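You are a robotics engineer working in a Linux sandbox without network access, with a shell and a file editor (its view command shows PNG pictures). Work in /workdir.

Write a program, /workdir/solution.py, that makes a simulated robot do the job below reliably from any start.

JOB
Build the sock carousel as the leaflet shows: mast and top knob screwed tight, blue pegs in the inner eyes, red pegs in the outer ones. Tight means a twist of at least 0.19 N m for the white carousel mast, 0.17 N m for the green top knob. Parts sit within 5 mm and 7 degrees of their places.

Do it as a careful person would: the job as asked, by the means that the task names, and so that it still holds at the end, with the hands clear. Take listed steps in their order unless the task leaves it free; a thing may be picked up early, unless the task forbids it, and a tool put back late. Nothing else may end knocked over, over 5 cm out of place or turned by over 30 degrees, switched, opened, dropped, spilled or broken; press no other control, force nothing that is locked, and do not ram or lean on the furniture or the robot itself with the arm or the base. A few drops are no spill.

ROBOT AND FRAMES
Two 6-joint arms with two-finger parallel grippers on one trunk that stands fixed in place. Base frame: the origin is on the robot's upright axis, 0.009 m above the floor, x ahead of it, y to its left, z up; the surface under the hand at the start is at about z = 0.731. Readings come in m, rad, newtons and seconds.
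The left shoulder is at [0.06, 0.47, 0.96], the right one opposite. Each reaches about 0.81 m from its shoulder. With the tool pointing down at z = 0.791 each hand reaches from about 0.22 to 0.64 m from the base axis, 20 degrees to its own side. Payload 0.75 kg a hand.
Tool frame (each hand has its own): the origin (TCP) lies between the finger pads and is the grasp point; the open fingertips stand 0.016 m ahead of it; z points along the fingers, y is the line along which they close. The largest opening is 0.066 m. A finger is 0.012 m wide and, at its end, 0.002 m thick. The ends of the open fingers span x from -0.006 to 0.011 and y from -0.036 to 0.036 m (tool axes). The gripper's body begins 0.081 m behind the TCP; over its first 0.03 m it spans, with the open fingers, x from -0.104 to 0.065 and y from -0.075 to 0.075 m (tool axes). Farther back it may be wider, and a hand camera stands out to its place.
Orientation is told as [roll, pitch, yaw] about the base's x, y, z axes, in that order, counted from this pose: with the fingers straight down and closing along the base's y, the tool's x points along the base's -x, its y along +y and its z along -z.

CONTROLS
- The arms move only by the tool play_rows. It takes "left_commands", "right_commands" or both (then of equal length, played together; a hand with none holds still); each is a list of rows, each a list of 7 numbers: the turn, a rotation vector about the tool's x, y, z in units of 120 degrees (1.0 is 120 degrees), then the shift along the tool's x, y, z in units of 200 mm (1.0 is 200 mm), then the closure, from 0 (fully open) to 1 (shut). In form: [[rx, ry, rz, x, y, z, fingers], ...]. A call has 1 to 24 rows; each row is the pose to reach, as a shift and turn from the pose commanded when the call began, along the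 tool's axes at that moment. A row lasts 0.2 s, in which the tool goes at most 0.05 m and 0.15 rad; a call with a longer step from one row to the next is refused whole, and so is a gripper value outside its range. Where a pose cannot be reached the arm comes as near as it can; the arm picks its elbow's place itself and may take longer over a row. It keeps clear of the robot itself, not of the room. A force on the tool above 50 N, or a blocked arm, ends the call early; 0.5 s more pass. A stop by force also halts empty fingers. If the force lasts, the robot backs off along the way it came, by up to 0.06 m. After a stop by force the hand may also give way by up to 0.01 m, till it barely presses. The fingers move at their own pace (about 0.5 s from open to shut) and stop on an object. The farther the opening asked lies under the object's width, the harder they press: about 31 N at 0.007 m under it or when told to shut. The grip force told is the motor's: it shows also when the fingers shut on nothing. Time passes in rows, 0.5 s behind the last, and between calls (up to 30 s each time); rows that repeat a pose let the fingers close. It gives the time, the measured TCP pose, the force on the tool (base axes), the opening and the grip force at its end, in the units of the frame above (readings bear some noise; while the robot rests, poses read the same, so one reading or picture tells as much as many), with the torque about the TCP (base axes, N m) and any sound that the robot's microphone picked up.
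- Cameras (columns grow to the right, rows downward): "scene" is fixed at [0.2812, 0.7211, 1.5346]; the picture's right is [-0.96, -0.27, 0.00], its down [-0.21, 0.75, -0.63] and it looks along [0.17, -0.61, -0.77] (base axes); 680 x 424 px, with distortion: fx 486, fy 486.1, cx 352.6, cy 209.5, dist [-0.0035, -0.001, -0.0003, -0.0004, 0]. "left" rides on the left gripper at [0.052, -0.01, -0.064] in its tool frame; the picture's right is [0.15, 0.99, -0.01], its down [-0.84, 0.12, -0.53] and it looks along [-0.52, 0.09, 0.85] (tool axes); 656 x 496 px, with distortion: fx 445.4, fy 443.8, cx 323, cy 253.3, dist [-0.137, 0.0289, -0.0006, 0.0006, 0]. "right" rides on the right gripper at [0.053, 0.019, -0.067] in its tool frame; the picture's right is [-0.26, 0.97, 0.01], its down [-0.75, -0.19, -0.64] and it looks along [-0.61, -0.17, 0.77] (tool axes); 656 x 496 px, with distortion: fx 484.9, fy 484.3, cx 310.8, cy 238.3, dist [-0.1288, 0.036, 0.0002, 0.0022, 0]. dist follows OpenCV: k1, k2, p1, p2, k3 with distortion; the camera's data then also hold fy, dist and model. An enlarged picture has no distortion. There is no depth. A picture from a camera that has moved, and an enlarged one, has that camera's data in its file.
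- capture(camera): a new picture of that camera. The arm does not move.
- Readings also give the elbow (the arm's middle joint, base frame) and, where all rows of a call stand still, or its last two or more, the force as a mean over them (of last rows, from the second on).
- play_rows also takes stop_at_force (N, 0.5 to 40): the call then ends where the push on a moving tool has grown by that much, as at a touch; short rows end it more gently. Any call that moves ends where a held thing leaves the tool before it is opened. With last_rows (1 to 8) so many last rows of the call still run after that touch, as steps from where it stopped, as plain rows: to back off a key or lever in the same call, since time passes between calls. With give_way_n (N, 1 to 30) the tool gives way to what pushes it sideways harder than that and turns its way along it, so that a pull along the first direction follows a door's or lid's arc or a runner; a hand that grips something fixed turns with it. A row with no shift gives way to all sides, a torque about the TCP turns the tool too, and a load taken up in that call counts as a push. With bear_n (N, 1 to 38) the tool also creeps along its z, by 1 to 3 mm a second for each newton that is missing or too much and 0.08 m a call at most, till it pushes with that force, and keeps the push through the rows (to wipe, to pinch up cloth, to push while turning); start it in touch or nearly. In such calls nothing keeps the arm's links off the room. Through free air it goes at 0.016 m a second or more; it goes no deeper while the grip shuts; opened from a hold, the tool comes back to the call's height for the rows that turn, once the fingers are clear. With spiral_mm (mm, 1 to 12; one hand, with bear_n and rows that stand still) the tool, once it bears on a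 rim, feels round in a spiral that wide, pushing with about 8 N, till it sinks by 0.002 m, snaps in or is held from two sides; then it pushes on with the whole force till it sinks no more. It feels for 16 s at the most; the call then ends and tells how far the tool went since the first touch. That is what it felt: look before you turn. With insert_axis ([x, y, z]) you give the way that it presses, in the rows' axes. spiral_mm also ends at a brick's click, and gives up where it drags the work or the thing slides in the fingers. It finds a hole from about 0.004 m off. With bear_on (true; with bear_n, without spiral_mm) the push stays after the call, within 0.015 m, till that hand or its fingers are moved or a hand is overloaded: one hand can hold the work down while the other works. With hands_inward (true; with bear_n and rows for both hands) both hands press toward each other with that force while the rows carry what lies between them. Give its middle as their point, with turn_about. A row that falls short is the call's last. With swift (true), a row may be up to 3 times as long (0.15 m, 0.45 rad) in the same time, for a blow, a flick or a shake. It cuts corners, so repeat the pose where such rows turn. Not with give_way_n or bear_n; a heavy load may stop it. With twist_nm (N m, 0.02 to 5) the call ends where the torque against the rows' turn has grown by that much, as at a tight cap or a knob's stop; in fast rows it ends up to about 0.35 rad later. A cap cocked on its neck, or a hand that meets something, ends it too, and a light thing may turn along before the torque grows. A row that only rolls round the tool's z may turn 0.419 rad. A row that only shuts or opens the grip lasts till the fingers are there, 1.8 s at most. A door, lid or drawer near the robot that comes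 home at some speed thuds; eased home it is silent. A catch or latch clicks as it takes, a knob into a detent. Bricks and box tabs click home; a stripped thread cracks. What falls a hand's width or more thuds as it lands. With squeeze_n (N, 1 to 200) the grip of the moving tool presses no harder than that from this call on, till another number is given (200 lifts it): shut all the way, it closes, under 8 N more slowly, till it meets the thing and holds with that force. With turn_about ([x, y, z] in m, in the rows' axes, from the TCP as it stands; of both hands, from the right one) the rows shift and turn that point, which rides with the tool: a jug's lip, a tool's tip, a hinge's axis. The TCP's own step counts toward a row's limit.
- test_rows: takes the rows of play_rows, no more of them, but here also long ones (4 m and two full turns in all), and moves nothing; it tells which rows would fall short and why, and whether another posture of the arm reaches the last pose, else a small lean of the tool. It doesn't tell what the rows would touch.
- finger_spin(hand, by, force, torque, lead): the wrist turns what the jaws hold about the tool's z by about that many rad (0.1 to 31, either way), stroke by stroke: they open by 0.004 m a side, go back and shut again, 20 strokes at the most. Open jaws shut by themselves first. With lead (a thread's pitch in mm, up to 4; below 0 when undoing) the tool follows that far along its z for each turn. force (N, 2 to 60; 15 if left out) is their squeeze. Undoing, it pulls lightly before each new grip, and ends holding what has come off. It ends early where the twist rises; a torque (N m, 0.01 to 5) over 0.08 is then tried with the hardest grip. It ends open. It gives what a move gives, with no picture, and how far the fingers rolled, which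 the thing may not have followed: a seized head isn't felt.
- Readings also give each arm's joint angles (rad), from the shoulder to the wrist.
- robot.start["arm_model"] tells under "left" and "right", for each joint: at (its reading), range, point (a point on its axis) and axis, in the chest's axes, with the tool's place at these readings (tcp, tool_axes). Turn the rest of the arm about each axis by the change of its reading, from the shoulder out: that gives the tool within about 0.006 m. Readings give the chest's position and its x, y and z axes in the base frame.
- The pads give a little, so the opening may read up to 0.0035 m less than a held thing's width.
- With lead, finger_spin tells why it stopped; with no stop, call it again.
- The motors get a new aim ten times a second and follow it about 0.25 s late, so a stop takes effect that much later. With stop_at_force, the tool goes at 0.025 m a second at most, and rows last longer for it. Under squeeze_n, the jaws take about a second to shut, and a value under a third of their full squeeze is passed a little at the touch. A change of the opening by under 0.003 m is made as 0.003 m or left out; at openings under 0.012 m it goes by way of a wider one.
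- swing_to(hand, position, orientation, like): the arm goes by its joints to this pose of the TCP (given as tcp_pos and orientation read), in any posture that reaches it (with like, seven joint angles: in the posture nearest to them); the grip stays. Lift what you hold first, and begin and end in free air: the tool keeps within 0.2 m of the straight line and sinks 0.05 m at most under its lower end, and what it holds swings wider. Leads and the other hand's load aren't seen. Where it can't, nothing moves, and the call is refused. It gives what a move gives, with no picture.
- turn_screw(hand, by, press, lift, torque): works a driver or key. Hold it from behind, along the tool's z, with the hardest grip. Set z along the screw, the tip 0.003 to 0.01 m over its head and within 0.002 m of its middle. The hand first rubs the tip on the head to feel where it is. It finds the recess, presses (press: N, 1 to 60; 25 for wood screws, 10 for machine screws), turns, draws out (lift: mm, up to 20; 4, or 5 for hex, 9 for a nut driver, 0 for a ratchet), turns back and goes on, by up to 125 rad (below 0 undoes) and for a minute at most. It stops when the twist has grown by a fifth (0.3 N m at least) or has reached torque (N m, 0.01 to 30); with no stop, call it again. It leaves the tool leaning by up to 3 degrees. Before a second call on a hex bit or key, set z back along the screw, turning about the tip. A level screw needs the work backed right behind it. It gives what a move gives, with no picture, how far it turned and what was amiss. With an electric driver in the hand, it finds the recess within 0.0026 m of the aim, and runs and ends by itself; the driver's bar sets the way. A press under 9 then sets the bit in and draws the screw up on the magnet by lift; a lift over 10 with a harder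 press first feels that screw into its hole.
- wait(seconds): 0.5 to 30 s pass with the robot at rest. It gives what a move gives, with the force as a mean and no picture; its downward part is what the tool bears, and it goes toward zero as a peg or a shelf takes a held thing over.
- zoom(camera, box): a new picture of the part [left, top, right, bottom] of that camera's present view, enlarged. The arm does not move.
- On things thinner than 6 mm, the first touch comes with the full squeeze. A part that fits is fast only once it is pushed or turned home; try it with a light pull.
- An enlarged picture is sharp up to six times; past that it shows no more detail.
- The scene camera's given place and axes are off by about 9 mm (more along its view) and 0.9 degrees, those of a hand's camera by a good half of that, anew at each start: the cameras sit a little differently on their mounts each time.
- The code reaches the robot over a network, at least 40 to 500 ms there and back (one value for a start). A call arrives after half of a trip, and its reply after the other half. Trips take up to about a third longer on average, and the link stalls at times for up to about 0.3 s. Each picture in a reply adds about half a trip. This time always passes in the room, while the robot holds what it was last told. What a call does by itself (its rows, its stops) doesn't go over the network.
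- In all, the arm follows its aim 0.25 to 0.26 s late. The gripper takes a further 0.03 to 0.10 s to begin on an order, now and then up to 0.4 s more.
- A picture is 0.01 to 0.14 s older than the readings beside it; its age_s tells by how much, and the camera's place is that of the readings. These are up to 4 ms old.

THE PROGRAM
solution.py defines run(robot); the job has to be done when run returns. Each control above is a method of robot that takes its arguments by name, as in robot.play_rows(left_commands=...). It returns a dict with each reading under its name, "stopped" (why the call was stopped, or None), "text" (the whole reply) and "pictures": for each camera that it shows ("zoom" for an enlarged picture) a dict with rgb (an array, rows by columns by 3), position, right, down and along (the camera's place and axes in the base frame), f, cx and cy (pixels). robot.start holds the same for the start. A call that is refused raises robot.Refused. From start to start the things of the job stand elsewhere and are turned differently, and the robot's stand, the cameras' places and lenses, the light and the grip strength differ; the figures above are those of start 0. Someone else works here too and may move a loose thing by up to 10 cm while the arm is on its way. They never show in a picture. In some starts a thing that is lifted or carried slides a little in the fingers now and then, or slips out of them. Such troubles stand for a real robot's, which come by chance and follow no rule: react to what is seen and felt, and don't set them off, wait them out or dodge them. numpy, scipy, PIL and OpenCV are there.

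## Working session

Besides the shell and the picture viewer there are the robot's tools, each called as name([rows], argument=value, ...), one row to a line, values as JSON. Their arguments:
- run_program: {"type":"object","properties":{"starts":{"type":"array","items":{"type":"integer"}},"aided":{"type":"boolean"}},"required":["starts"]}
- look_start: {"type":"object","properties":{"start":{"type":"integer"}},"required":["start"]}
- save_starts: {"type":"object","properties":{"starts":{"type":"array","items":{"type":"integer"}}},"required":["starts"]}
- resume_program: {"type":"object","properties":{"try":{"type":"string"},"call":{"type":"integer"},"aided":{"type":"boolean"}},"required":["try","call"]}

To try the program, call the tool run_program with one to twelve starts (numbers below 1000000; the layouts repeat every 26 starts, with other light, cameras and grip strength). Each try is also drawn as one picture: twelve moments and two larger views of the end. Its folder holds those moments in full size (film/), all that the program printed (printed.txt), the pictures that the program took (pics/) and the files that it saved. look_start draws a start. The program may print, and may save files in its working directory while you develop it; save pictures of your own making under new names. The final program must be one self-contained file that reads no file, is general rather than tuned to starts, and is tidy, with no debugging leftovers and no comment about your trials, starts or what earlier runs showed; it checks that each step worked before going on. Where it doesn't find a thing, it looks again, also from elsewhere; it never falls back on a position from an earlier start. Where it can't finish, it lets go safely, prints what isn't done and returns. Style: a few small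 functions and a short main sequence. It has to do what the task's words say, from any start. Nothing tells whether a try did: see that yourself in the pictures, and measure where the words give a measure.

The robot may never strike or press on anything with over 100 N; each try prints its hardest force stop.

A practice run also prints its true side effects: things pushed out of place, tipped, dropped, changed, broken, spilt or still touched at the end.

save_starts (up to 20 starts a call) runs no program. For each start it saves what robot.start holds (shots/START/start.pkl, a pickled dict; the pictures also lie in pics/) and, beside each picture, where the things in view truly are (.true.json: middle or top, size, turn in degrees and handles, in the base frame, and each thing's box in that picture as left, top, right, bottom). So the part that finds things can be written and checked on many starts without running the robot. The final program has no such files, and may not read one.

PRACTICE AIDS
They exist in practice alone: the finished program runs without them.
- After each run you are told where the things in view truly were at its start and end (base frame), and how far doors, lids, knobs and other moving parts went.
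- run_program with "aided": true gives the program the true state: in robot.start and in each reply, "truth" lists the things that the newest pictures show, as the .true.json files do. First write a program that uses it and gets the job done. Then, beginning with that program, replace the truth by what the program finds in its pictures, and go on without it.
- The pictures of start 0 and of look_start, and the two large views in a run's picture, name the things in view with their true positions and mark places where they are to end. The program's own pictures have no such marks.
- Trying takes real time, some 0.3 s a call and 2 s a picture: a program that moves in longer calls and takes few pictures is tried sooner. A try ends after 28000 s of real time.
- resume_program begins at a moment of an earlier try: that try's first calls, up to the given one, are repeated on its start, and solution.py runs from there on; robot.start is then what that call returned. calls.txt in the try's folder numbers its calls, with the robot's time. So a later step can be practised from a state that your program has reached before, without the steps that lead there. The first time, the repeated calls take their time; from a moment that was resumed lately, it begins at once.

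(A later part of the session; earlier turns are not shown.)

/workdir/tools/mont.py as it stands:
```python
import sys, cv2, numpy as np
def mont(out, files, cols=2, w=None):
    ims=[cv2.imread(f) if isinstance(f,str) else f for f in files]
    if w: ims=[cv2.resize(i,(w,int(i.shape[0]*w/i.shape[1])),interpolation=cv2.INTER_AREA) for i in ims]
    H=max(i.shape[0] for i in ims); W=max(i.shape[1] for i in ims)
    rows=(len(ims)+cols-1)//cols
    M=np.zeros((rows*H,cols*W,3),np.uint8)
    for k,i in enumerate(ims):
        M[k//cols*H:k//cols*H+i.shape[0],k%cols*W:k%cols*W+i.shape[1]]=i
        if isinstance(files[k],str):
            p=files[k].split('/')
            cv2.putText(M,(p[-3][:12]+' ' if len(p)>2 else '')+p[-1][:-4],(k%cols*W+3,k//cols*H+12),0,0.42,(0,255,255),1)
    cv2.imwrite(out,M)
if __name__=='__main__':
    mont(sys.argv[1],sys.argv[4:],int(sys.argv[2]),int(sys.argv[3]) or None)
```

```bash
cd /workdir; cat src/60_stock.py src/65_plan.py
```

```text
# ---------------------------------------------------------------- taking stock

def survey(bench):
    """Pictures of the whole table by both hands; after a setback they are taken from other places."""
    pictures = []
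    for hand in bench.hands:
        park(bench, bench.other(hand))
        if not hand.load:
            hand.opening = OPEN
        for q in SURVEY * MIRROR[hand.side] + random.normal(0, 0.04 * min(bench.setbacks, 2), SURVEY.shape):
            if joint_room(q) > 0 and clearance(bench, hand, q, OPEN).min() > 20 * MM:
                go(bench, hand, q)
                pictures.append(hand.capture())
    return pictures


def look_around(bench, hand, point, count, slant=35 * DEG):
    """Close pictures of a point from so many sides, at about that angle from above."""
    yaw, tilt, roll = np.array(combinations(range(0, 360, 20), range(5, 90, 20), range(0, 360, 45))) * DEG
    ahead = apply(hand.mount, np.array([0, -0.04, 0.22]))
    poses = shift(point) @ turn(Z, yaw) @ turn(Y, tilt) @ frame(DOWN) @ turn(Z, roll) @ shift(-ahead)
    sights, chosen = unit(apply(poses, hand.mount[:3, 3]) - point), []
    costs = effort(bench, hand, shift(np.r_[np.eye(3), -np.eye(3)] * 15 * MM) @ poses[:, None], OPEN)
    costs += 5 * ramp(abs(angle_between(sights, Z) - slant), 10 * DEG, 45 * DEG)
    on_the_way = point + np.linspace(0.03 * sights, 0.2 * sights, 18)
    costs += 5 * ramp(room_at(bench, hand, on_the_way, planning=True).min(0), 8 * MM, 0)
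    while len(chosen) < count and costs.min() < np.inf:
        chosen.append(costs.argmin())
        costs += 5 * ramp(angle_between(sights, sights[chosen[-1]]), 1.3 * slant, 0)
    hand.opening, pictures = OPEN, []
    while chosen:
        chosen.sort(key=lambda k: norm(inverse(hand.side, poses[k]) - hand.goal))
        go_to(bench, hand, poses[chosen.pop(0)])
        pictures.append(hand.capture())
    return pictures


def shows_well(bench, picture, body, point):
    return picture.shows(point, border=25) and outline(body, picture, bench.bodies() + picture.covers)[1].sum() > 30


def find_foot(bench, pictures, scale, scale_slack):
    model = Body(FOOT, "green", np.eye(4), scale)
    for poses in itertools.islice(guesses(model, pictures, np.arange(0.72, 0.81, VOXEL), bench.table > 0, bench.fixtures), 3):
        foot, slack = model.at(poses[0]), (0, 0, 0, 0.02, 0.02, 0.02, scale_slack)
        fit([foot], pictures, reach=10 * MM, slack=slack)
        if fit([foot], pictures, slack=slack).share > 0.4:
            return foot
    raise Failed("the foot is not to be found")


def get_bearings(bench):
    """Calibrates the arms and finds the table, the leaflet, the trays, the foot and the parts."""
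    pictures = survey(bench)
    leaflet = find_leaflet(calibrate(bench.hands, pictures))
    for hand, sheet in itertools.product(bench.hands, leaflet):
        white_balance(hand, pictures, sheet)
    bench.fixtures[1:] = leaflet
    foot = find_foot(bench, pictures, 1.0, 0.1)
    bench.built, bench.height = [foot], foot.point()[2]
    bench.table = find_table(plan_view(pictures, bench.height + 4 * MM), foot)
    find_parts(bench, pictures)
    peg_side = np.sign(sum(part.core[1] - foot.core[1] for part in bench.loose if part.shape is PEG))
    for shape, side in ((PEG_TRAY, peg_side), (ARM_TRAY, -peg_side)):
        bench.tray_regions[shape] = (bench.table > 9 * MM) & (side * (CELLS[..., 1] - foot.core[1]) > 0.08)
    find_trays(bench, pictures)


def find_trays(bench, pictures):
    view = plan_view(pictures, bench.height + 9 * MM)
    bench.trays = [find_tray(view, region, shape, bench.foot) for shape, region in bench.tray_regions.items()]


def search_heights(bench):
    return np.arange(bench.height, max(bench.height + 0.15, *(part.core[2] + 0.06 for part in bench.built)), VOXEL)


def find_parts(bench, pictures):
    bench.loose = []
    for step in STEPS:
        count = COUNT[step.shape] - len(of_kind(bench.bodies(), step))
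        if count > 0:
            bench.loose += find(bench.model(step), count, pictures, search_heights(bench), bench.table > 0, bench.bodies())


def find_carousel(bench, pictures):
    """Finds where the carousel stands and how it is turned."""
    displace(bench.built, shift(find_foot(bench, pictures, bench.foot.scale, 0).point() - bench.foot.point()))
    spins, scores = about(bench.foot.point(), turn(Z, np.arange(0, 360, 3) * DEG)), 0
    for part, p in itertools.product(bench.built, pictures):
        points = apply(spins, part.to_world(part.shape.inside))
        scores += np.sum(p.likeness(part.colour, sample(p.rgb, p.project(points))) * p.shows(points), 1)
    displace(bench.built, spins[scores.argmax()])
    fit(bench.built, pictures, reach=8 * MM, slack=CAROUSEL_SLACK)


def take_stock(bench, step):
    """Finds the carousel anew and, with empty hands, also what is in the seats of this step and all loose parts."""
    pictures, model = survey(bench), bench.model(step)
    if bench.holder():
        return find_carousel(bench, pictures)
    bench.built, bench.not_home = [part for part in bench.built if not of_kind([part], step)], {}
    find_carousel(bench, pictures)
    supposed = {model.at(resting_pose(seat, step, model)): seat for seat in free_seats(bench, step)}
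    bench.loose = [*supposed, *(part for part in bench.loose if not any(map(part.overlaps, supposed)))]
    for part, seat in supposed.items():
        if look_into(bench, step, seat, part):
            bench.build_in(part, seat)
    find_trays(bench, pictures)
    find_parts(bench, pictures)


def inspect(bench, part):
    """Makes sure from close by how a part lies."""
    pictures = look_around(bench, bench.nearest_hand(part.core), part.core, 5)
    near = (bench.table > 0) & (norm(CELLS - part.core[:2], axis=2) < 0.09 + part.core[2] - bench.height)
    found = find(part, 1, pictures, search_heights(bench), near, bench.bodies(part))
    if not found:
        raise Failed("a part is not where it seemed to be")
    part.pose, part.share = found[0].pose, 1.0


CAROUSEL_SLACK = (0, 0, 0.1, 0.01, 0.01, 0.002, 0)


def slack_of(part):
    return 0.07, 0.07, 0.7 if part.shape is PEG else 0.1, 0.005, 0.005, 0.002, 0


def locate(bench, part, pictures, pivot=None):
    """Measures a loose or held part anew."""
    seen = part.at(part.pose)
    if best_fit([seen], pictures, bench.in_view(part), slack_of(part), part.core if pivot is None else pivot) < 0.4:
        raise Failed("a part is not where it was")
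    part.pose = seen.pose


def locate_carousel(bench, part, pictures):
    """Measures the carousel anew; returns that part of it as it sits within its play, if that can be seen."""
    share, seen = best_fit(bench.built, pictures, bench.in_view(), CAROUSEL_SLACK, bench.foot.point()), part.at(part.pose)
    if best_fit([seen], pictures, bench.in_view(part), (0.003, 0.015, 0.03, 0.002, 0.002, 0.001, 0), part.point()) > 0.4:
        return seen
    if share < 0.45:
        raise Failed("the carousel is not where it was")
    return part.at(part.pose)


def is_in_seat(bench, step, seat, part, pictures):
    """Whether the pictures show the part in that seat; if so, it is measured there."""
    seen = seat._replace(base=locate_carousel(bench, seat.base, pictures))
    trials = [part.at(shift(height * Z) @ resting_pose(seen, step, part)) for height in np.arange(-step.rise, 6 * MM, 5 * MM)]
    guided = *slack_of(part)[:3], 0.3 * MM, 0.3 * MM, 4 * MM, 0
    matches = [fit([trial], pictures, bench.in_view(part), slack=guided, pivot=entry(seen, step, trial)) for trial in trials]
    match, best = max(zip(matches, trials), key=lambda pair: pair[0].count)
    if match.share < 0.5 or not sits_in(best, seen.base.place(seat.pose), step.rise):
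        return False
    measured, straight = seat.base.pose @ inv(seen.base.pose) @ best.pose, resting_pose(seat, step, best)
    part.pose = measured if part.shape is PEG else shift(np.clip((measured - straight)[2, 3], -step.rise, 0) * Z) @ straight
    return True


def look_into(bench, step, seat, part):
    point = entry(seat, step, part)
    return is_in_seat(bench, step, seat, part, look_around(bench, bench.nearest_hand(point), point, 2, 55 * DEG))


# ---------------------------------------------------------------- planning how a part gets to its seat

Seat = namedtuple("Seat", "base pose")
Move = namedtuple("Move", "cost hand body pose width")
NO_MOVE = Move(np.inf, None, None, None, None)
LIFT, STAND_OFF, HOVER, PLAY = 90 * MM, 60 * MM, 25 * MM, 12 * MM
HAND_OVER = 12


def cheapest(moves):
    return min(moves, key=lambda move: move.cost, default=NO_MOVE)


def spun_like(pose, model, keyed):
    """The pose; unless it is keyed, turned about its axis to come nearest to the model."""
    apart = pose[:3, :3].T @ model[:3, :3]
    return pose if keyed else pose @ turn(Z, np.arctan2(apart[1, 0] - apart[0, 1], apart[0, 0] + apart[1, 1]))


def sits_in(part, pose, rise=0.0):
    """Whether the part has that pose, or stands about the rise over it."""
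    apart = inv(pose) @ part.place(SYMMETRY[part.shape])
    apart = apart[norm(rotvec(apart), axis=1).argmin()]
    miss = apply(apart, part.shape.core) - part.shape.core
    askew = norm(rotvec(apart)) if part.shape is ARM else angle_between(apart[:3, 2], Z)
    return norm(miss[:2]) < 4 * MM and -5 * MM < miss[2] < 3.5 * MM + 1.5 * rise and askew < (7 + rise / MM) * DEG


def resting_pose(seat, step, part):
    """The pose nearest to its present one in which the part rests in the seat."""
    poses = seat.base.place(seat.pose @ shift(step.rise * Z) @ SYMMETRY[part.shape])
    return spun_like(poses[np.argmax(poses[:, :3, 2] @ part.axis)], part.pose, keyed=part.shape is ARM)


def entry(seat, step, part):
    """The seat's mouth or, once the part has sunk past it, the point under it at the part's height."""
    mouth = seat.base.place(seat.pose @ shift((step.rise + step.depth) * Z))[:3, 3]
    return np.r_[mouth[:2], min(mouth[2], part.core[2])]


def free_seats(bench, step):
    return [Seat(base, pose) for base in bench.built if base.shape is step.base for pose in step.seats
            if not any(sits_in(part, base.place(pose), step.rise) for part in of_kind(bench.built, step))]


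def grip_poses(part, grip):
    return part.place(SYMMETRY[part.shape] @ grip.pose) @ shift(-PAD)


def plan_take(bench, hand, part, grip, lift=LIFT):
    poses, width = grip_poses(part, grip), grip.width * part.scale
    way = [poses @ shift(-STAND_OFF * k * Z) for k in (1, 0.4, 0)] + [shift(lift * k * Z) @ poses for k in (0.4, 1)]
    costs = effort(bench, hand, np.stack(way, -3), min(width + PLAY, OPEN)) + 3 * abs(poses[:, 2, 1]) + grip.cost
    return Move(costs.min(), hand, part, poses[costs.argmin()], width)


def seated_poses(bench, step, seat):
    """The poses that a part may have when it is let go. The hub is to face the hand that puts in the arms."""
    if step.shape is not HUB:
        return seat.base.place(seat.pose @ shift(step.rise * Z) @ SYMMETRY[step.shape])
    arms = [part.core for part in bench.loose if part.shape is ARM] or [seat.base.core]
    facing = heading(seat.base.point() - SHOULDER[bench.nearest_hand(np.mean(arms, 0)).side]) - seat.base.yaw
    return seat.base.place(seat.pose @ turn(Z, facing + sum(combinations(range(0, 360, 90), (-20, 0, 20))) * DEG))


def plan_put(bench, hand, step, hold, width):
    moves = []
    for seat in free_seats(bench, step):
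        poses = seated_poses(bench, step, seat) @ inv(hold)
        way = [shift(height * Z) @ poses for height in (step.depth + HOVER + 10 * MM, step.depth / 2, 0)]
        costs = effort(bench, hand, np.stack(way + [poses @ shift(-STAND_OFF * 0.7 * Z)], -3), min(width + PLAY * 0.7, OPEN))
        costs += 1.5 * ramp(bench.within_table(seat.base.place(seat.pose)[:3, 3]), 0.03, 0)
        moves.append(Move(costs.min(), hand, seat, poses[costs.argmin()], width))
    return cheapest(moves)


def cost_of_putting(bench, hand, step, part, grip):
    hold = inv(grip_poses(part, grip)[0]) @ part.pose
    return min(plan_put(bench, hand, step, hold, grip.width * part.scale).cost, HAND_OVER)


def plan_transfer(bench, step):
    """The best way to take one of the step's parts such that it can also be put on."""
    best = NO_MOVE
    for grip, hand in itertools.product(sorted(GRIPS[step.shape], key=lambda grip: grip.cost), bench.hands):
        take = cheapest(plan_take(bench, hand, part, grip) for part in of_kind(bench.loose, step) if grip.cost < best.cost)
        if take.cost < best.cost:
            best = cheapest([best, take._replace(cost=take.cost + cost_of_putting(bench, hand, step, take.body, grip))])
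    return best


def plan_hand_over(bench, giver, step):
    """Where the giver is to hold its load, and how the other hand is to take it there."""
    taker, part, before = bench.other(giver), giver.load, (giver.goal, giver.load.pose)
    places = random.uniform([0.25, -0.2, bench.height + 0.12], [0.55, 0.2, bench.height + 0.38], (4000, 3))
    poses = frame(Rotation.from_quat(random.normal(size=(4000, 4))).as_matrix(), places)
    costs = effort(bench, giver, np.stack([poses, poses @ shift(-STAND_OFF * Z)], 1), OPEN)
    costs += 9 * ramp(room_at(bench, giver, apply(poses @ giver.hold, part.shape.around[:30]), planning=True).min(1), 0.04, 0.02)
    costs += 3 * ramp(bench.within_table(places), 0.1, 0) + random.uniform(0, 1, len(poses))
    ways = [grip._replace(cost=grip.cost + cost_of_putting(bench, taker, step, part, grip)) for grip in GRIPS[part.shape]]
    best, offer = NO_MOVE, None
    for k in costs.argsort()[:min(40, np.sum(costs < 5))]:
        giver.goal, part.pose = inverse(giver.side, poses[k]), poses[k] @ giver.hold
        take = cheapest(plan_take(bench, taker, part, grip, lift=0) for grip in ways if grip.cost < best.cost)
        if take.cost < best.cost:
            best, offer = take, poses[k]
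    giver.goal, part.pose = before
    if offer is None:
        raise Failed("the part cannot be brought to a seat")
    return offer, best


def best_spin(bench, plan):
    """The angle by which to turn the carousel first, if that makes the planned move much easier."""
    costs = {0: plan().cost}
    if costs[0] > 1.6 and any(part.shape is ARM for part in bench.built):
        for angle in np.array([-135, -90, -45, 45, 90, 135, 180]) * DEG:
            spin = about(bench.foot.point(), turn(Z, angle))
            costs[angle] = 0.8 + 0.1 * abs(angle) + 0.1 * plan_spin(bench, angle).cost
            displace(bench.built, spin)
            costs[angle] += plan().cost
            displace(bench.built, inv(spin))
    return min(costs, key=costs.get)


def arc(bench, angle, count):
    return about(bench.foot.point(), turn(Z, angle * np.r_[0, eased(count)]))


def plan_lead(bench, parts, ways, motions):
    """The best of these ways to grip one of these parts of the carousel and lead it through the motions."""
    moves, motions = [], np.r_[motions, shift(40 * MM * Z) @ motions[-1:]]
    for hand, part, grip in itertools.product([hand for hand in bench.hands if not hand.load], parts, ways):
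        poses, width = grip_poses(part, grip), grip.width * part.scale
        costs = effort(bench, hand, np.stack([poses @ shift(-STAND_OFF * Z), poses], 1), width + PLAY) + grip.cost
        costs += effort(bench, hand, motions @ poses[:, None], width + PLAY, bench.built)
        moves.append(Move(costs.min(), hand, part, poses[costs.argmin()], width))
    return cheapest(moves)


def plan_spin(bench, angle):
    return plan_lead(bench, [part for part in bench.built if part.shape is ARM], SPIN_GRIPS, arc(bench, angle, 9))


def free_floor(bench, *but):
    """For each cell, how far it is from the table's edge and from all that stands there."""
    points, taken = np.dstack([CELLS, np.full(GRID, bench.height)]), bench.table < 0
    for body in bench.bodies(*but):
        taken |= np.minimum(body.distance(points), body.distance(points + 8 * MM * Z)) < 0
    return VOXEL * ndimage.distance_transform_edt(~taken)


def plan_put_down(bench, hand):
    """The tool's pose with its load at rest on a free spot of the table."""
    part, room = hand.load, free_floor(bench, hand.load)
    rests = turn(Z, random.uniform(0, 7, 5000)) @ random.choice(list(tippings(part)), 5000)
    lowest = apply(rests, part.shape.edges[::20, 0] * part.scale)[..., 2].min(1)
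    cells = random.choice(np.argwhere(room > 0.035), 5000)
    poses = shift(np.c_[CORNER + VOXEL * cells, bench.height - lowest]) @ rests @ inv(hand.hold)
    costs = effort(bench, hand, np.stack([shift(LIFT * Z) @ poses, poses, poses @ shift(-STAND_OFF * Z)], 1), OPEN)
    costs += 3 * ramp(look_up(room, cells), 0.1, 0.035) + 5 * abs(poses[:, 1, 3]) - 3 * rests[:, 2, 2] ** 99
    if costs.min() == np.inf:
        raise Failed("there is no place to put the part down")
    return poses[costs.argmin()]


def best_stand(bench):
    """The way to slide the foot so that one hand stands upright over it and the other reaches it too, and the gain."""
    foot, ways = bench.foot, np.dstack([CELLS - bench.foot.point()[:2], np.zeros(GRID)])
    room = free_floor(bench, *bench.built) - FOOT.high[0] * foot.scale
    on_the_way = look_up(room, cells_of(np.linspace(foot.point()[:2], CELLS, 12) - CORNER))
    near, far = np.sort([norm(CELLS - shoulder[:2], axis=2) for shoulder in SHOULDER.values()], 0)
    costs = (np.maximum(near - 0.49, 0) / 0.04) ** 2 + (np.maximum(far - 0.57, 0) / 0.07) ** 2 + norm(ways, axis=2)
    costs += 2 * ramp(room, 25 * MM, 5 * MM) ** 2 + 100 * (on_the_way.min(0) < np.minimum(on_the_way[0] - VOXEL, 8 * MM))
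    gain = look_up(costs, cells_of(foot.point()[:2] - CORNER)) - costs.min()
    return ways[np.unravel_index(costs.argmin(), GRID)], gain
```

```bash
cd /workdir; cat tools/lg.sh; sh tools/lg.sh 041_start29 0 460 170
```

```text
# lg.sh RUN_START from to
awk -v a=$2 -v b=$3 '$1>=a && $1<=b' /workdir/runs/$1/log.txt | cut -c1-${4:-180}
   2    4.0 get_bearings 
  79  131.1 get_bearings -> foot (464.7 -17.3 732.6) scale 1.034 MAST(517.7 -386.6 744.3)/92/0.73 COLLAR(545.5 276.4 741.2)/1/0.95 HUB(505.9 377.5 750.7)/0/0.84 ARM(396.9
  79  131.1 advance CKPT white mast real 367
  79  131.1  best_stand -> (464.7 -17.3 732.6) -> (-98.7 86.3 0.0) gain 8.59
  79  131.1  drag_foot 
  79  131.1   approach FOOT right cost 0.2 at (464.5 -17.6 779.2) tilt 18 q[ 0.82  0.92  1.09  0.09  0.83 -0.28]
  83  171.3    fit FOOT 0.99 (-0.6 -0.0 1.7) <0.0 0.0 -0.1> err(-2.9 -0.3 3.1)
  83  171.3    fit FOOT 0.99 (0.1 -0.1 0.0) <0.1 0.2 -0.0> err(-2.7 -0.4 3.1)
  85  173.2    fit FOOT 0.97 (0.4 -0.1 -0.1) <0.0 0.0 0.2> err(-2.4 -0.4 3.0)
  85  173.2    fit FOOT 0.96 (-0.0 -0.1 0.1) <0.1 0.1 0.0> err(-2.4 -0.6 3.0)
  89  177.7   approach -> F[-3.7 -2.9  3.1] T[-0.24  0.12  0.04] gap 45.1
  90  178.8   shut_on -> w 33.1 F[-1.2 -1.6  2.1] T[-0.18  0.2  -0.01] gap 32.3
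 107  198.6   fit FOOT 0.95 (-2.2 -3.9 1.2) <0.0 0.0 -0.2> err(-3.0 0.1 4.1)
 107  198.6   fit FOOT 0.99 (0.2 -0.2 -0.1) <0.2 0.2 -0.0> err(-2.8 -0.2 4.0)
 107  198.6  best_stand -> (362.0 66.1 735.4) -> (4.0 2.9 0.0) gain 0.07
 107  198.6  best_stand -> (362.0 66.1 735.4) -> (4.0 2.9 0.0) gain 0.07
 107  198.6  inspect MAST(517.7 -386.6 744.3)
 123  228.8  inspect -> (517.4 -386.7 745.8)[ 0.94  0.33 -0.04]err(51.9 17.4 -4.0)
 123  228.8  approach MAST right cost 2.5 at (557.9 -373.4 754.2) tilt 17 q[ 0.2   1.05  0.92 -0.02  1.48 -0.13]
 126  237.5   fit MAST 0.58 (-0.4 -0.5 -0.0) <-2.2 -0.8 -0.1> err(51.5 16.8 -4.0)
 128  239.7   fit MAST 0.52 (-1.2 -0.2 -0.2) <-0.0 0.1 0.0> err(50.2 16.6 -4.2)
 130  242.7  approach -> F[ 0.9  0.3 -6.6] T[-0.06 -0.22  0.02] gap 38.1
 131  243.7  shut_on -> w 26.1 F[14.7  3.  -2.5] T[ 0.05  0.23 -0.02] gap 24.6
 133  246.2  fit MAST 0.56 (-1.8 -1.6 -0.4) <-0.1 -0.1 -0.7> err(48.8 14.0 -2.8)
 133  246.2  put_on 
 136  257.0   line_up right cost 0.3 at (367.5 57.1 887.2) tilt 75 q[ 0.73  0.98  1.07  1.41  1.31 -2.01] nudge(0.0 0.0 0.0)
 137  257.0    fit MAST 0.27 (1.2 -1.5 -0.9) <1.4 -0.6 0.2> err(-9.4 13.3 53.6)
 137  257.0    FAILED in line_up a part is not where it was
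 137  257.0 free_hands 
 137  257.0 take_stock 
 221  427.3 take_stock -> foot (362.2 66.1 733.3) scale 1.034 COLLAR(545.5 276.4 741.2)/1/0.95 HUB(505.9 377.5 750.7)/0/0.84 ARM(396.9 328.4 762.6)/2/0.92 ARM(454.2 315.4
 221  427.3 advance CKPT white mast real 690
 221  427.3  put_on 
 224  441.7   line_up right cost 0.4 at (363.6 55.8 885.1) tilt 75 q[ 0.79  0.75  1.55  1.82  0.92 -2.31] nudge(0.0 0.0 0.0)
 225  441.7    fit MAST 0.38 (-5.0 3.5 1.6) <-5.5 6.8 -5.3> err(-2.5 17.3 57.9)
 225  441.7    FAILED in line_up a part is not where it was
 225  441.7 free_hands 
 225  441.7  put_down 
 231  451.8   lower -> left 50.7 off(-0.5 5.1 50.8) <0.8 -0.0 -0.0> F[-11.6  -6.7   9.1] T[-0.28  0.07 -0.26] gap 25.0
 233  454.0   NOTE play_rows heard: thud
 234  455.6 take_stock 
 313  588.1  look_into 
 323  617.9    fit FOOT/2p 0.76 (0.2 0.7 0.6) <0.0 0.0 0.0> err(-2.4 0.7 2.1)
 323  617.9    fit FOOT/2p 0.75 (0.1 -0.0 -0.0) <0.2 0.1 0.0> err(-2.3 0.7 2.1)
 323  617.9    fit MAST/2p 0.05 (0.3 0.3 0.1) <-0.3 0.3 -0.0> err(-284.7 -8.2 118.5)
 323  617.9    fit MAST/2p 0.07 (-1.4 1.1 -1.2) <-1.0 -1.3 -0.0> err(-287.3 -7.0 122.1)
 323  617.9    fit MAST/2p 0.07 (-2.2 0.5 1.4) <-0.5 -1.9 0.0> err(-288.5 -7.8 129.8)
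 323  617.9   is_in_seat -> False rel(-1.6 0.5 5.6) tilt 0.0
 323  617.9 take_stock -> foot (362.6 66.7 733.3) scale 1.034 MAST(649.5 103.0 747.5)/88/0.67 COLLAR(545.6 276.7 740.9)/1/0.94 HUB(505.9 377.9 750.5)/0/0.81 ARM(396.4 328
 323  617.9 advance CKPT white mast real 882
 323  617.9  best_stand -> (362.6 66.7 733.3) -> (3.4 2.3 0.0) gain 0.07
 323  617.9  best_stand -> (362.6 66.7 733.3) -> (3.4 2.3 0.0) gain 0.07
 323  617.9  best_stand -> (362.6 66.7 733.3) -> (3.4 2.3 0.0) gain 0.07
 323  617.9  inspect MAST(649.5 103.0 747.5)
 339  675.9  inspect -> (648.2 91.0 748.6)[-0.15 -0.99  0.05]err(-5.2 -15.6 1.8)
 339  675.9  approach MAST left cost 19.5 at (643.6 99.2 757.0) tilt 35 q[-0.54  1.15  0.79 -0.17  0.61 -1.78]
 344  699.3   fit MAST 0.97 (0.4 -0.0 -1.3) <0.3 -2.6 0.3> err(-4.7 -15.7 0.0)
 346  701.3   fit MAST 0.98 (0.4 0.5 -1.3) <0.2 -0.6 0.1> err(-4.2 -15.3 -1.4)
 348  703.9  approach -> F[-21.9  14.    5.9] T[-0.18 -0.22  0.06] gap 38.1
 349  704.9  shut_on -> w 26.1 F[-7.7  3.9  4.8] T[ 0.33  0.2  -0.04] gap 25.0
 351  707.4  fit MAST 0.95 (0.4 -0.1 -0.1) <-0.5 0.0 -0.1> err(-4.7 -15.0 -0.9)
 351  707.4  hand_over 
 353  714.8   approach MAST right cost 0.8 at (404.2 38.7 1061.0) tilt 47 q[ 1.08  0.43  1.19 -0.45  0.81  0.59]
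 356  722.1    fit MAST 0.16 (3.9 1.8 1.6) <3.7 8.0 -0.3> err(-0.6 -5.3 21.5)
 358  724.5    fit MAST 0.50 (-0.8 -2.0 -2.5) <8.6 -3.3 -2.5> err(-11.2 -10.7 14.0)
 363  730.3   approach -> F[ -4.4 -11.2  -2.3] T[0.15 0.08 0.1 ] gap 46.7
 364  731.3    FAILED in shut_on the fingers did not close on the part
 364  731.3 free_hands 
 367  735.0 take_stock 
 393  785.5  NOTE play_rows heard: thud stopped in row 8 (left hand): the held thing left the tool; the commanded pose is now the measured one
 393  785.5  FAILED in take_stock the part slipped out of the fingers
 393  785.5 free_hands 
 394  786.5  NOTE play_rows heard: thud, thud
 396  789.2 take_stock 
```

```bash
cd /workdir; cat src/45_find.py src/35_fit.py src/32_parts.py; ls runs/041_start29 runs/041_start29/fits | head -60; ls runs/041_start29/pics | sed -n 25,45p
```

```text
# ---------------------------------------------------------------- finding things on the table

VOXEL = 3 * MM
CORNER, GRID = np.array([0.12, -0.72]), (210, 480)
CELLS = CORNER + VOXEL * np.moveaxis(np.indices(GRID), 0, -1)
RESTS = {FOOT: [Z], MAST: [Z, (1, 0, 0.03), (1, 0, 0.25), (1, 0, -0.2)], COLLAR: [Z, X, X + Z],
         HUB: [Z, -Z, X, (0.5, 0, 1), (0.5, 0, -1)], KNOB: [Z, -Z, (0.8, 0, -0.59), (0.5, 0, 1)],
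         ARM: [Z, (-0.15, 0, 1), (0.2, 0, 1), -Z, (0, 1, 0.33), (0, -1, 0.33), (0.25, 0, -1), (-0.25, 0, -1)],
         PEG: [Z, -Z, (1, 0, 0.14), (1, 0, -0.25), (1, 0, 0.6)]}


def grid_to_picture(picture, height):
    cell = np.array([[0, VOXEL, CORNER[0]], [VOXEL, 0, CORNER[1]], [0, 0, height], [0, 0, 1]])
    return picture.lens @ (inv(picture.camera) @ cell)[:3]


def top_view(picture, image, height):
    """The image as it falls on the level grid at that height."""
    return cv2.warpPerspective(image.astype(np.float32, copy=False), grid_to_picture(picture, height), GRID[::-1],
                               flags=cv2.INTER_LINEAR | cv2.WARP_INVERSE_MAP)


def look_up(grid, cells):
    return grid.ravel()[np.ravel_multi_index(np.moveaxis(cells, -1, 0), grid.shape, mode="clip")]


def cells_of(places):
    return np.rint(places / VOXEL).astype(int)


def colour_votes(pictures, colour, heights, table, sheets):
    """For each voxel, the share of the pictures that show the colour there, with the table and no sheet behind it."""
    masks, floor = [], np.c_[CELLS[table], np.full(table.sum(), heights[0])]
    for p in pictures:
        alike, behind = p.likeness(colour, p.rgb), np.float32(table)
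        for sheet in sheets:
            behind[table] *= ~sheet.blocks(floor, p.camera[:3, 3])
        votes = alike * cv2.warpPerspective(behind, grid_to_picture(p, heights[0]), p.size)
        masks.append(np.float32(np.dstack([votes, votes + 1 - alike]) * p.unhidden()[..., None]))
    sums = (sum(top_view(p, mask, height) for p, mask in zip(pictures, masks)) for height in heights)
    return np.dstack([total[..., 0] / np.maximum(total[..., 1], 3) for total in sums])


def tippings(model):
    """The ways in which a part may lie, with its core at the origin."""
    for up in unit(np.array(RESTS[model.shape], float)):
        yield turn(unit(np.cross(up, Z) + 1e-6 * X), angle_between(up, Z)) @ shift(-model.shape.core * model.scale)


def templates(model):
    """The poses in which a part is sought, each with the number of places to try it at."""
    for tipped in tippings(model):
        if abs(tipped[2, 2]) > 0.999 and model.shape not in (HUB, ARM):
            yield tipped, 2500
        else:
            yield from ((pose, 250) for pose in turn(Z, np.arange(0, 360, 7.5) * DEG) @ tipped)


def guesses(model, pictures, heights, table, known):
    """Yields, spot by spot, the poses in which the model fills the voxels of its colour, the best ones first."""
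    sheets = [body for body in known if body.shape is LEAFLET and body.colour == model.colour]
    votes, origin = colour_votes(pictures, model.colour, heights, table, sheets), np.r_[CORNER, heights[0]]

    def clear(body):
        cells = np.argwhere(votes > 0.2)
        votes[tuple(cells[body.distance(origin + cells * VOXEL) < 4 * MM].T)] = 0.2

    def score(cells):
        return look_up(votes, cells).mean(-1) @ [1, -0.7]

    for body in known:
        clear(body)
    places = random.permutation(np.argwhere(ndimage.binary_dilation(votes > 0.6) & table[..., None]))[:30000]
    trials = []
    for pose, count in templates(model):
        probes = cells_of(model.at(pose).to_world(np.array([model.shape.inside, model.shape.around])))
        lowest = model.at(pose).to_world(model.shape.edges[:, 0])[:, 2].min()
        odds = 0.05 * (pose[2, 2] > 0.95) - 0.15 * ramp(places[:, 2] * VOXEL + lowest, 9 * MM, 30 * MM)
        odds -= places[:, 2] * VOXEL + lowest < -3 * MM
        best = np.argsort(-score(places[:, None, None] + probes[:, :12]) - odds)[:count]
        values = score(places[best, None, None] + probes) + odds[best]
        trials += [(value, place, pose, probes) for value, place in zip(values, places[best]) if value > 0.15]
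    trials.sort(key=lambda trial: -trial[0])
    for value, place, _, probes in trials:
        if score(place + probes) > 0.82 * value:
            poses = [shift(origin + at * VOXEL) @ pose for other, at, pose, _ in trials
                     if other > value - 0.25 and norm(at - place) < 5]
            yield poses
            clear(model.at(poses[0]))


def distinct(model, poses):
    """The model in the first few of these poses that are turned clearly apart."""
    axes, bodies = [0, 2] if model.shape is ARM else [2], []
    for pose in poses:
        if len(bodies) < 6 and all(norm((pose - body.pose)[:3, axes]) > 0.7 for body in bodies):
            bodies.append(model.at(pose))
    return bodies


def find(model, count, pictures, heights, table, known):
    """Up to so many things like the model."""
    found = []
    for poses in itertools.islice(guesses(model, pictures, heights, table, known), count + 5):
        bodies = distinct(model, poses)
        near = sorted(pictures, key=lambda picture: picture.remoteness(bodies[0].core))
        shares, counts = np.array([fit([body], near[:8], known + found, 5 * MM) for body in bodies]).T
        best = np.argmax(shares + 0.2 * counts / max(counts.max(), 100) + [0.03 * body.upright for body in bodies])
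        bodies[best].share = shares[best]
        if shares[best] > 0.3 and not any(bodies[best].overlaps(body) for body in found):
            found.append(bodies[best])
        if sum(body.share > 0.5 for body in found) == count:
            break
    return sorted(found, key=lambda body: -body.share)[:count]


def plan_view(pictures, height):
    """The logarithm of the table's colours as seen from straight above."""
    views = np.array([top_view(p, np.dstack([np.log(cv2.blur(p.rgb, (3, 3)) + 8.0), p.unhidden()]), height) for p in pictures])
    return np.ma.median(np.ma.array(views, mask=np.repeat(views[..., 3:] < 0.99, 4, -1)), 0).filled(0)[..., :3]


def find_table(view, foot):
    """For each cell, how far it lies within the top that the foot stands on."""
    warmth = cv2.blur(view[..., 0] - view[..., 2], (3, 3))
    around = abs(norm(CELLS - foot.point()[:2], axis=2) - 0.09 * foot.scale) < 5 * MM
    labels = ndimage.label(ndimage.binary_opening(warmth > 0.55 * np.median(warmth[around]), iterations=3))[0]
    top = ndimage.binary_fill_holes(labels == 1 + np.bincount(labels[around], minlength=2)[1:].argmax())
    top = ndimage.minimum_filter(ndimage.maximum_filter(top, 25), 25)
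    return VOXEL * (ndimage.distance_transform_edt(top) - ndimage.distance_transform_edt(~top))


def find_tray(view, region, shape, foot):
    """The tray whose rim lies best on the edges and bright lines in that region."""
    edges = np.minimum(norm([ndimage.gaussian_gradient_magnitude(view[..., k], 0.7) for k in range(3)], axis=0), 0.15)
    lines = ndimage.gaussian_filter(edges, 1) - 0.25 * np.clip(ndimage.gaussian_laplace(view.mean(2), 0.8), -0.04, 0.04)
    turns, scores = turn(Z, np.arange(-45, 46, 0.5) * DEG), []
    for rim in apply(turns, TRAY[0].rings[0] * foot.scale):
        corners = np.int32(16 * (rim[:, 1::-1] / VOXEL + 70))
        kernel = cv2.polylines(np.zeros((141, 141), np.uint8), [corners], True, 255, 1, cv2.LINE_AA, 4)
        scores.append(cv2.filter2D(lines * region, -1, kernel / kernel.sum(), borderType=cv2.BORDER_CONSTANT))
    k, i, j = np.unravel_index(np.argmax(scores), np.shape(scores))
    return Body(shape, "brown", shift(np.r_[CELLS[i, j], foot.point()[2]]) @ turns[k], foot.scale)


def find_leaflet(spots):
    """The slanted sheet behind the work, as a slab through the spots of its print."""
    spots = spots[np.all((spots > [0.45, -0.5, 0.74]) & (spots < [0.95, 0.5, 1.05]), axis=1)]
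    if len(spots) < 8:
        return []
    a, b, c = spots[np.random.default_rng(0).integers(len(spots), size=(3, 300))]
    normals = unit(np.cross(b - a, c - a) + 1e-9)
    on_plane = abs(normals @ spots.T - np.sum(normals * a, 1, keepdims=True)) < 3 * MM
    spots = spots[on_plane[on_plane.sum(1).argmax()]]
    normal = np.linalg.svd(spots - spots.mean(0))[2][2]
    level = unit(np.cross(Z, normal))
    axes = np.c_[level, np.cross(normal, level), normal]
    middle = axes @ ((spots @ axes).min(0) + (spots @ axes).max(0)) / 2
    return [Body(LEAFLET, "white", frame(axes, middle))]


def white_balance(hand, pictures, leaflet):
    paper = leaflet.to_world(np.stack(np.meshgrid(*[np.linspace(-0.08, 0.08, 12)] * 2, [0]), -1)[:, :, 0])
    rgb = np.vstack([sample(p.rgb, p.project(paper))[p.shows(paper)] for p in pictures if p.hand is hand])
    rgb = rgb[(rgb.min(1) > 130) & (rgb.max(1) < 250)]
    if len(rgb) > 40:
        hand.colour_cast = np.clip(np.median(chroma(rgb), 0), -0.2, 0.2)


# ---------------------------------------------------------------- fitting shapes to pictures

Match = namedtuple("Match", "share count")


def outline(body, picture, covers):
    """The body's edges that the picture can show: their numbers, and which of them border on another colour."""
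    eye, edges = picture.camera[:3, 3], body.shape.edges
    facing = np.einsum("nj,nkj->nk", body.to_local(eye) - edges[:, 0], edges[:, 2:]) > 0
    contour = facing[:, 0] != facing[:, 1]
    crease = facing.all(1) & (np.sum(edges[:, 2] * edges[:, 3], 1) < 0.82)
    chosen = np.flatnonzero(contour | crease)
    chosen = chosen[picture.shows(body.to_world(edges[chosen, 0]))]
    begin, end = picture.project(body.to_world(edges[chosen, 0] + np.multiply.outer([0, 1.3 * MM], edges[chosen, 1])))
    lengths = np.minimum(norm(end - begin, axis=1), 3)
    chosen = chosen[np.unique(lengths.cumsum() // max(2.5, lengths.sum() / 700), return_index=True)[1]]
    for cover in covers:
        chosen = chosen[~cover.blocks(body.to_world(edges[chosen, 0]), eye)]
    beside = body.to_world(edges[chosen, 0] + 0.7 * MM * unit(edges[chosen, 2] + edges[chosen, 3]))
    free = ~np.any([cover.blocks(6 * beside - 5 * eye, eye) for cover in {body, *covers} if cover.colour == body.colour], 0)
    return chosen, contour[chosen] & free & body.shape.coloured[chosen]


def find_edges(body, picture, chosen, border, reach):
    """Seeks each edge in the picture. Gives points, normals, offsets along them and strengths from 0 to 1."""
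    edges = body.shape.edges[chosen]
    points, (tangents, outward) = body.to_world(edges[:, 0]), [edges[:, 1], edges[:, 2] + edges[:, 3]] @ body.pose[:3, :3].T
    sight = points - picture.camera[:3, 3]
    normals = unit(np.cross(tangents, sight))
    normals *= np.sign(np.sum(normals * outward, 1, keepdims=True) + 1e-9)
    pixel = norm(sight, axis=1) / picture.lens[0, 0]
    step = np.maximum(0.7 * pixel, reach / 10)[:, None]
    offsets = np.arange(-24, 25) * step
    line = points[:, None] + offsets[..., None] * normals[:, None]
    rgb = np.mean([sample(picture.rgb, picture.project(line + (k * pixel[:, None] * tangents)[:, None]))
                   for k in (-1.5, 0, 1.5)], 0)
    slope = norm(ndimage.gaussian_filter1d(rgb, 1.0, axis=1, order=1), axis=2)
    slope /= np.sqrt(rgb.mean((1, 2))[:, None] + 20)
    alike = picture.likeness(body.colour, rgb)
    leaves = np.roll(alike, 3, 1) * (1 - 0.75 * np.roll(alike, -3, 1))
    strength = slope / (slope + 0.4) * np.where(border[:, None], 0.1 + 0.9 * leaves, 0.5)
    strength *= (slope >= np.roll(slope, 1, 1)) & (slope > np.roll(slope, -1, 1))
    near = np.exp(-0.5 * (offsets / np.maximum(reach, 1.5 * pixel[:, None])) ** 2)
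    rows, best = np.arange(len(points)), 3 + (strength ** 2 * near)[:, 3:-3].argmax(1)
    before, peak, after = (slope[rows, best + k] for k in (-1, 0, 1))
    between = np.clip((after - before) / (2 * np.maximum(2 * peak - before - after, 1e-6)), -0.5, 0.5)
    return points, normals, offsets[rows, best] + between * step[:, 0], strength[rows, best], pixel


def fit(bodies, pictures, others=(), reach=3 * MM, slack=(0.1, 0.1, 0.1, 0.01, 0.01, 0.01, 0), pivot=None):
    """Moves the bodies as one until their edges lie on those in the pictures.

    slack tells how far the first may be off at the pivot: in turn about its axes, along the base's axes, and in scale.
    Returns the share of edges found, of which the border counts most, and a count of those found less those missed.
    """
    lead, total, slack = bodies[0], np.zeros(7), np.array(slack) + 1e-7
    centre = lead.shape.core if pivot is None else lead.to_local(pivot)
    covers = [*bodies, *(other for other in others if other not in bodies)]
    for stage, reach in enumerate(np.geomspace(reach, 0.25 * MM, 8)):
        if stage % 3 == 0:
            seen = [(body, p, *outline(body, p, covers + p.covers)) for body in bodies for p in pictures]
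            seen = [view for view in seen if len(view[2])]
            if sum(len(view[2]) for view in seen) < 20:
                return Match(0.0, 0.0)
        points, normals, offsets, strength, pixel = map(np.concatenate, zip(*[find_edges(*view, reach) for view in seen]))
        pivot = lead.to_world(centre)
        effect = np.c_[np.cross(points - pivot, normals) @ lead.pose[:3, :3], normals, np.sum((points - pivot) * normals, 1)]
        noise, move = np.maximum(0.6 * reach, 0.8 * pixel), np.zeros(7)
        for _ in range(5):
            weight = (strength / noise / (1 + ((offsets - effect @ move) / noise) ** 2 / 2)) ** 2 / (1 + len(points) / 60)
            move = np.linalg.solve(effect.T * weight @ effect + np.diag(slack ** -2),
                                   effect.T @ (weight * offsets) - total / slack ** 2)
        total += move
        lead.scale *= 1 + move[6]
        displace(bodies, frame(rot(lead.pose[:3, :3] @ move[:3]), pivot + move[3:6]) @ shift(-lead.to_world(centre)))
    on_edge = (abs(offsets - effect @ move) < np.maximum(0.4 * MM, 1.2 * pixel)) & (strength > 0.18)
    on_border = on_edge[np.concatenate([view[3] for view in seen])]
    return Match((on_border.sum() + 30 * on_edge.mean()) / (len(on_border) + 30), np.sum(on_edge - 0.35))


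def best_fit(bodies, pictures, others, slack, pivot):
    """Fits from several beginnings, turned about the pivot, until the bodies fit well; returns the best share."""
    lead, begin, trials = bodies[0], bodies[0].pose, []
    for reach, spread in [(1.2, 0), (4, 0), (12, 0)] + [(5, 1)] * 7:
        error = spread * random.normal(0, slack)
        motion = about(pivot, frame(rot(begin[:3, :3] @ error[:3]), 0.5 * error[3:6]))
        displace(bodies, motion @ begin @ inv(lead.pose))
        match = fit(bodies, pictures, others, reach * MM, slack, apply(motion, pivot))
        moved = norm(lead.core - lead.at(begin).core) + 0.03 * angle_between(lead.axis, begin[:3, 2])
        trials.append((match.count * (1 - 0.05 * spread) - 1.5 * moved / MM, match.share, lead.pose))
        _, share, pose = max(trials, key=lambda trial: trial[0])
        if share > 0.75 and len(trials) > 1:
            break
    displace(bodies, pose @ inv(lead.pose))
    return share


def prism(bottom, top, *section, **kind):
    return Loft((bottom, *section), (top, *section), **kind)


SOCKET, INNER_EYE, OUTER_EYE = 19.6, 55.4, 108.4
FOOT = Shape(Loft((0, 75), (10, 75), (16, 67.9), (26.1, 16), (32, 16)),
             Loft((32, 4), (43, 4), (44, 3), coloured=False))
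MAST = Shape(Loft((0, 12.2), (0.4, 12.6), (131, 12.6), (131, 17), (135, 17)),
             Loft((135, 6), (179, 6), (181, 4), (191, 4), (192, 3), coloured=False))
COLLAR = Shape(Loft((0, 15.4), (0.6, 16), (8.4, 16), (9, 15.4)),
               Loft((0, 7.6), (1.2, 6.4), (7.8, 6.4), (9, 7.6), hole=True))
HUB = Shape(Loft(*[(z, r, 27.1, 27.1) for z, r in ((0, 0), (0.6, 1.3), (1.9, 1.9), (26.1, 1.9), (27.4, 1.3), (28, 0))]),
            prism(0, 28, 6.4, hole=True),
            *[prism(4, 28, 0, 6.25, 6.25, *(SOCKET * way[:2]), hole=True) for way in (X, Y, -X, -Y)])
ARM = Shape(Loft((-3, 0, 4.6, 4.6), (0, 0, 6, 6), (22, 0, 6, 6)),
            prism(22, 31, 0, 52, 5.95, 46.05),
            *[prism(22, 31, 13.5, 0, 0, x) for x in (INNER_EYE, OUTER_EYE)],
            *[Loft((22, 9.05, 0, 0, x), (29.7, 9.05, 0, 0, x), (31, 10.4, 0, 0, x), hole=True)
              for x in (INNER_EYE, OUTER_EYE)])
KNOB = Shape(Loft((0, 27), (2.4, 27), (3, 26.4), (3, 14.7), (19.6, 14.5), (22.7, 12)))
PEG = Shape(Loft((0, 0, 4.1, 2.9), (8, 0, 4.1, 4.7), (25.7, 0, 4.1, 4.7), (49, 0, 4.1, 6.95)),
            Loft((49, 6.5), (51, 8.45), (60.1, 8.45), (60.1, 11.8), (69, 11.8), (71, 9.8)))
TRAY = [prism(-4, 1, 10, 140, 94.5), *[prism(0, 11, 0, 150, 3, 0, y) for y in (-104.5, 104.5)],
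        *[prism(0, 11, 0, 3, 104.5, x) for x in (-150, 150)]]
PEG_TRAY = Shape(*TRAY, prism(0, 34, 16, 0, 0, 100, -60),
                 *[loft for x in (-100, -10) for y in (-72, -24, 24, 72)
                   for loft in (prism(54, 64, 13, 0, 0, x, y), prism(0, 54, 0, 2, 7, x + 11, y))])
ARM_TRAY = Shape(*TRAY, *[prism(0, 20, r, 11 - r, 0, x, y) for x in (-120, -70, -20, 30) for r, y in ((11, 60), (2, -22))])
LEAFLET = Shape(prism(-12, 12, 0, 260, 200))
TRUNK = Shape(prism(0, 850, 0, 160, 700), *[prism(0, 990, 70, 0, 0, 60, y) for y in (-470, 470)])
FINGERTIPS = np.array([3.5, 0, 16]) * MM


def finger(sign, gap=0.0):
    return Loft((-45, 0, 22.5, 11.1, -2, sign * (gap / 2 + 17.6)), (16, 0, 4.95, 0.75, 3.55, sign * (gap / 2 + 0.6)))


FINGERS = {sign: Shape(finger(sign)) for sign in (1, -1)}


def fingers(tool, gap):
    return [Body(shape, "black", tool @ shift(sign * gap / 2 * Y)) for sign, shape in FINGERS.items()]


runs/041_start29:
calls.txt
ck
fail0137.pkl
fail0225.pkl
fail0356.pkl
film
film.png
fits
log.txt
pics
printed.txt
solution.py
survey0221.pkl
survey0313.pkl
survey0472.pkl
survey0559.pkl
survey0647.pkl
truths.pkl

runs/041_start29/fits:
0083_0.jpg
0085_0.jpg
0107_0.jpg
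0126_0.jpg
0128_0.jpg
0133_0.jpg
0137_0.jpg
0225_0.jpg
0323_0.jpg
0323_1.jpg
0344_0.jpg
0346_0.jpg
0351_0.jpg
0356_0.jpg
0358_0.jpg
0482_0.jpg
0482_1.jpg
0569_0.jpg
0569_1.jpg
0657_0.jpg
0657_1.jpg
042_left.json
042_left.png
046_left.json
046_left.png
049_left.json
049_left.png
057_right.json
057_right.png
060_right.json
060_right.png
064_right.json
064_right.png
068_right.json
068_right.png
071_right.json
071_right.png
076_right.json
076_right.png
079_right.json
079_right.png
083_right.json
```

```bash
cd /workdir; ls runs/041_start29/pics | grep png | sed -n 24,36p; python tools/mont.py view/a.png 3 1800 runs/041_start29/pics/1[012]*_right.png runs/041_start29/fits/0126_0.jpg
```

```text
086_right.png
090_right.png
094_right.png
097_right.png
102_right.png
104_right.png
129_right.png
132_right.png
136_right.png
139_right.png
144_right.png
147_right.png
151_right.png
```

View /workdir/view/a.png

```text
read_image /workdir/view/a.png failed: ret.returncode=1, ret.stderr=b'convert: the picture is 5400x2720 pixels; each side may be at most 4096\n'
```

```bash
cd /workdir; cat tools/mont.py; P=runs/041_start29/pics; python tools/mont.py view/a.png 3 600 $P/129_right.png $P/132_right.png $P/136_right.png $P/139_right.png $P/144_right.png runs/041_start29/fits/0126_0.jpg
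```

```text
import sys, cv2, numpy as np
def mont(out, files, cols=2, w=None):
    ims=[cv2.imread(f) if isinstance(f,str) else f for f in files]
    if w: ims=[cv2.resize(i,(w,int(i.shape[0]*w/i.shape[1])),interpolation=cv2.INTER_AREA) for i in ims]
    H=max(i.shape[0] for i in ims); W=max(i.shape[1] for i in ims)
    rows=(len(ims)+cols-1)//cols
    M=np.zeros((rows*H,cols*W,3),np.uint8)
    for k,i in enumerate(ims):
        M[k//cols*H:k//cols*H+i.shape[0],k%cols*W:k%cols*W+i.shape[1]]=i
        if isinstance(files[k],str):
            p=files[k].split('/')
            cv2.putText(M,(p[-3][:12]+' ' if len(p)>2 else '')+p[-1][:-4],(k%cols*W+3,k//cols*H+12),0,0.42,(0,255,255),1)
    cv2.imwrite(out,M)
if __name__=='__main__':
    mont(sys.argv[1],sys.argv[4:],int(sys.argv[2]),int(sys.argv[3]) or None)
```

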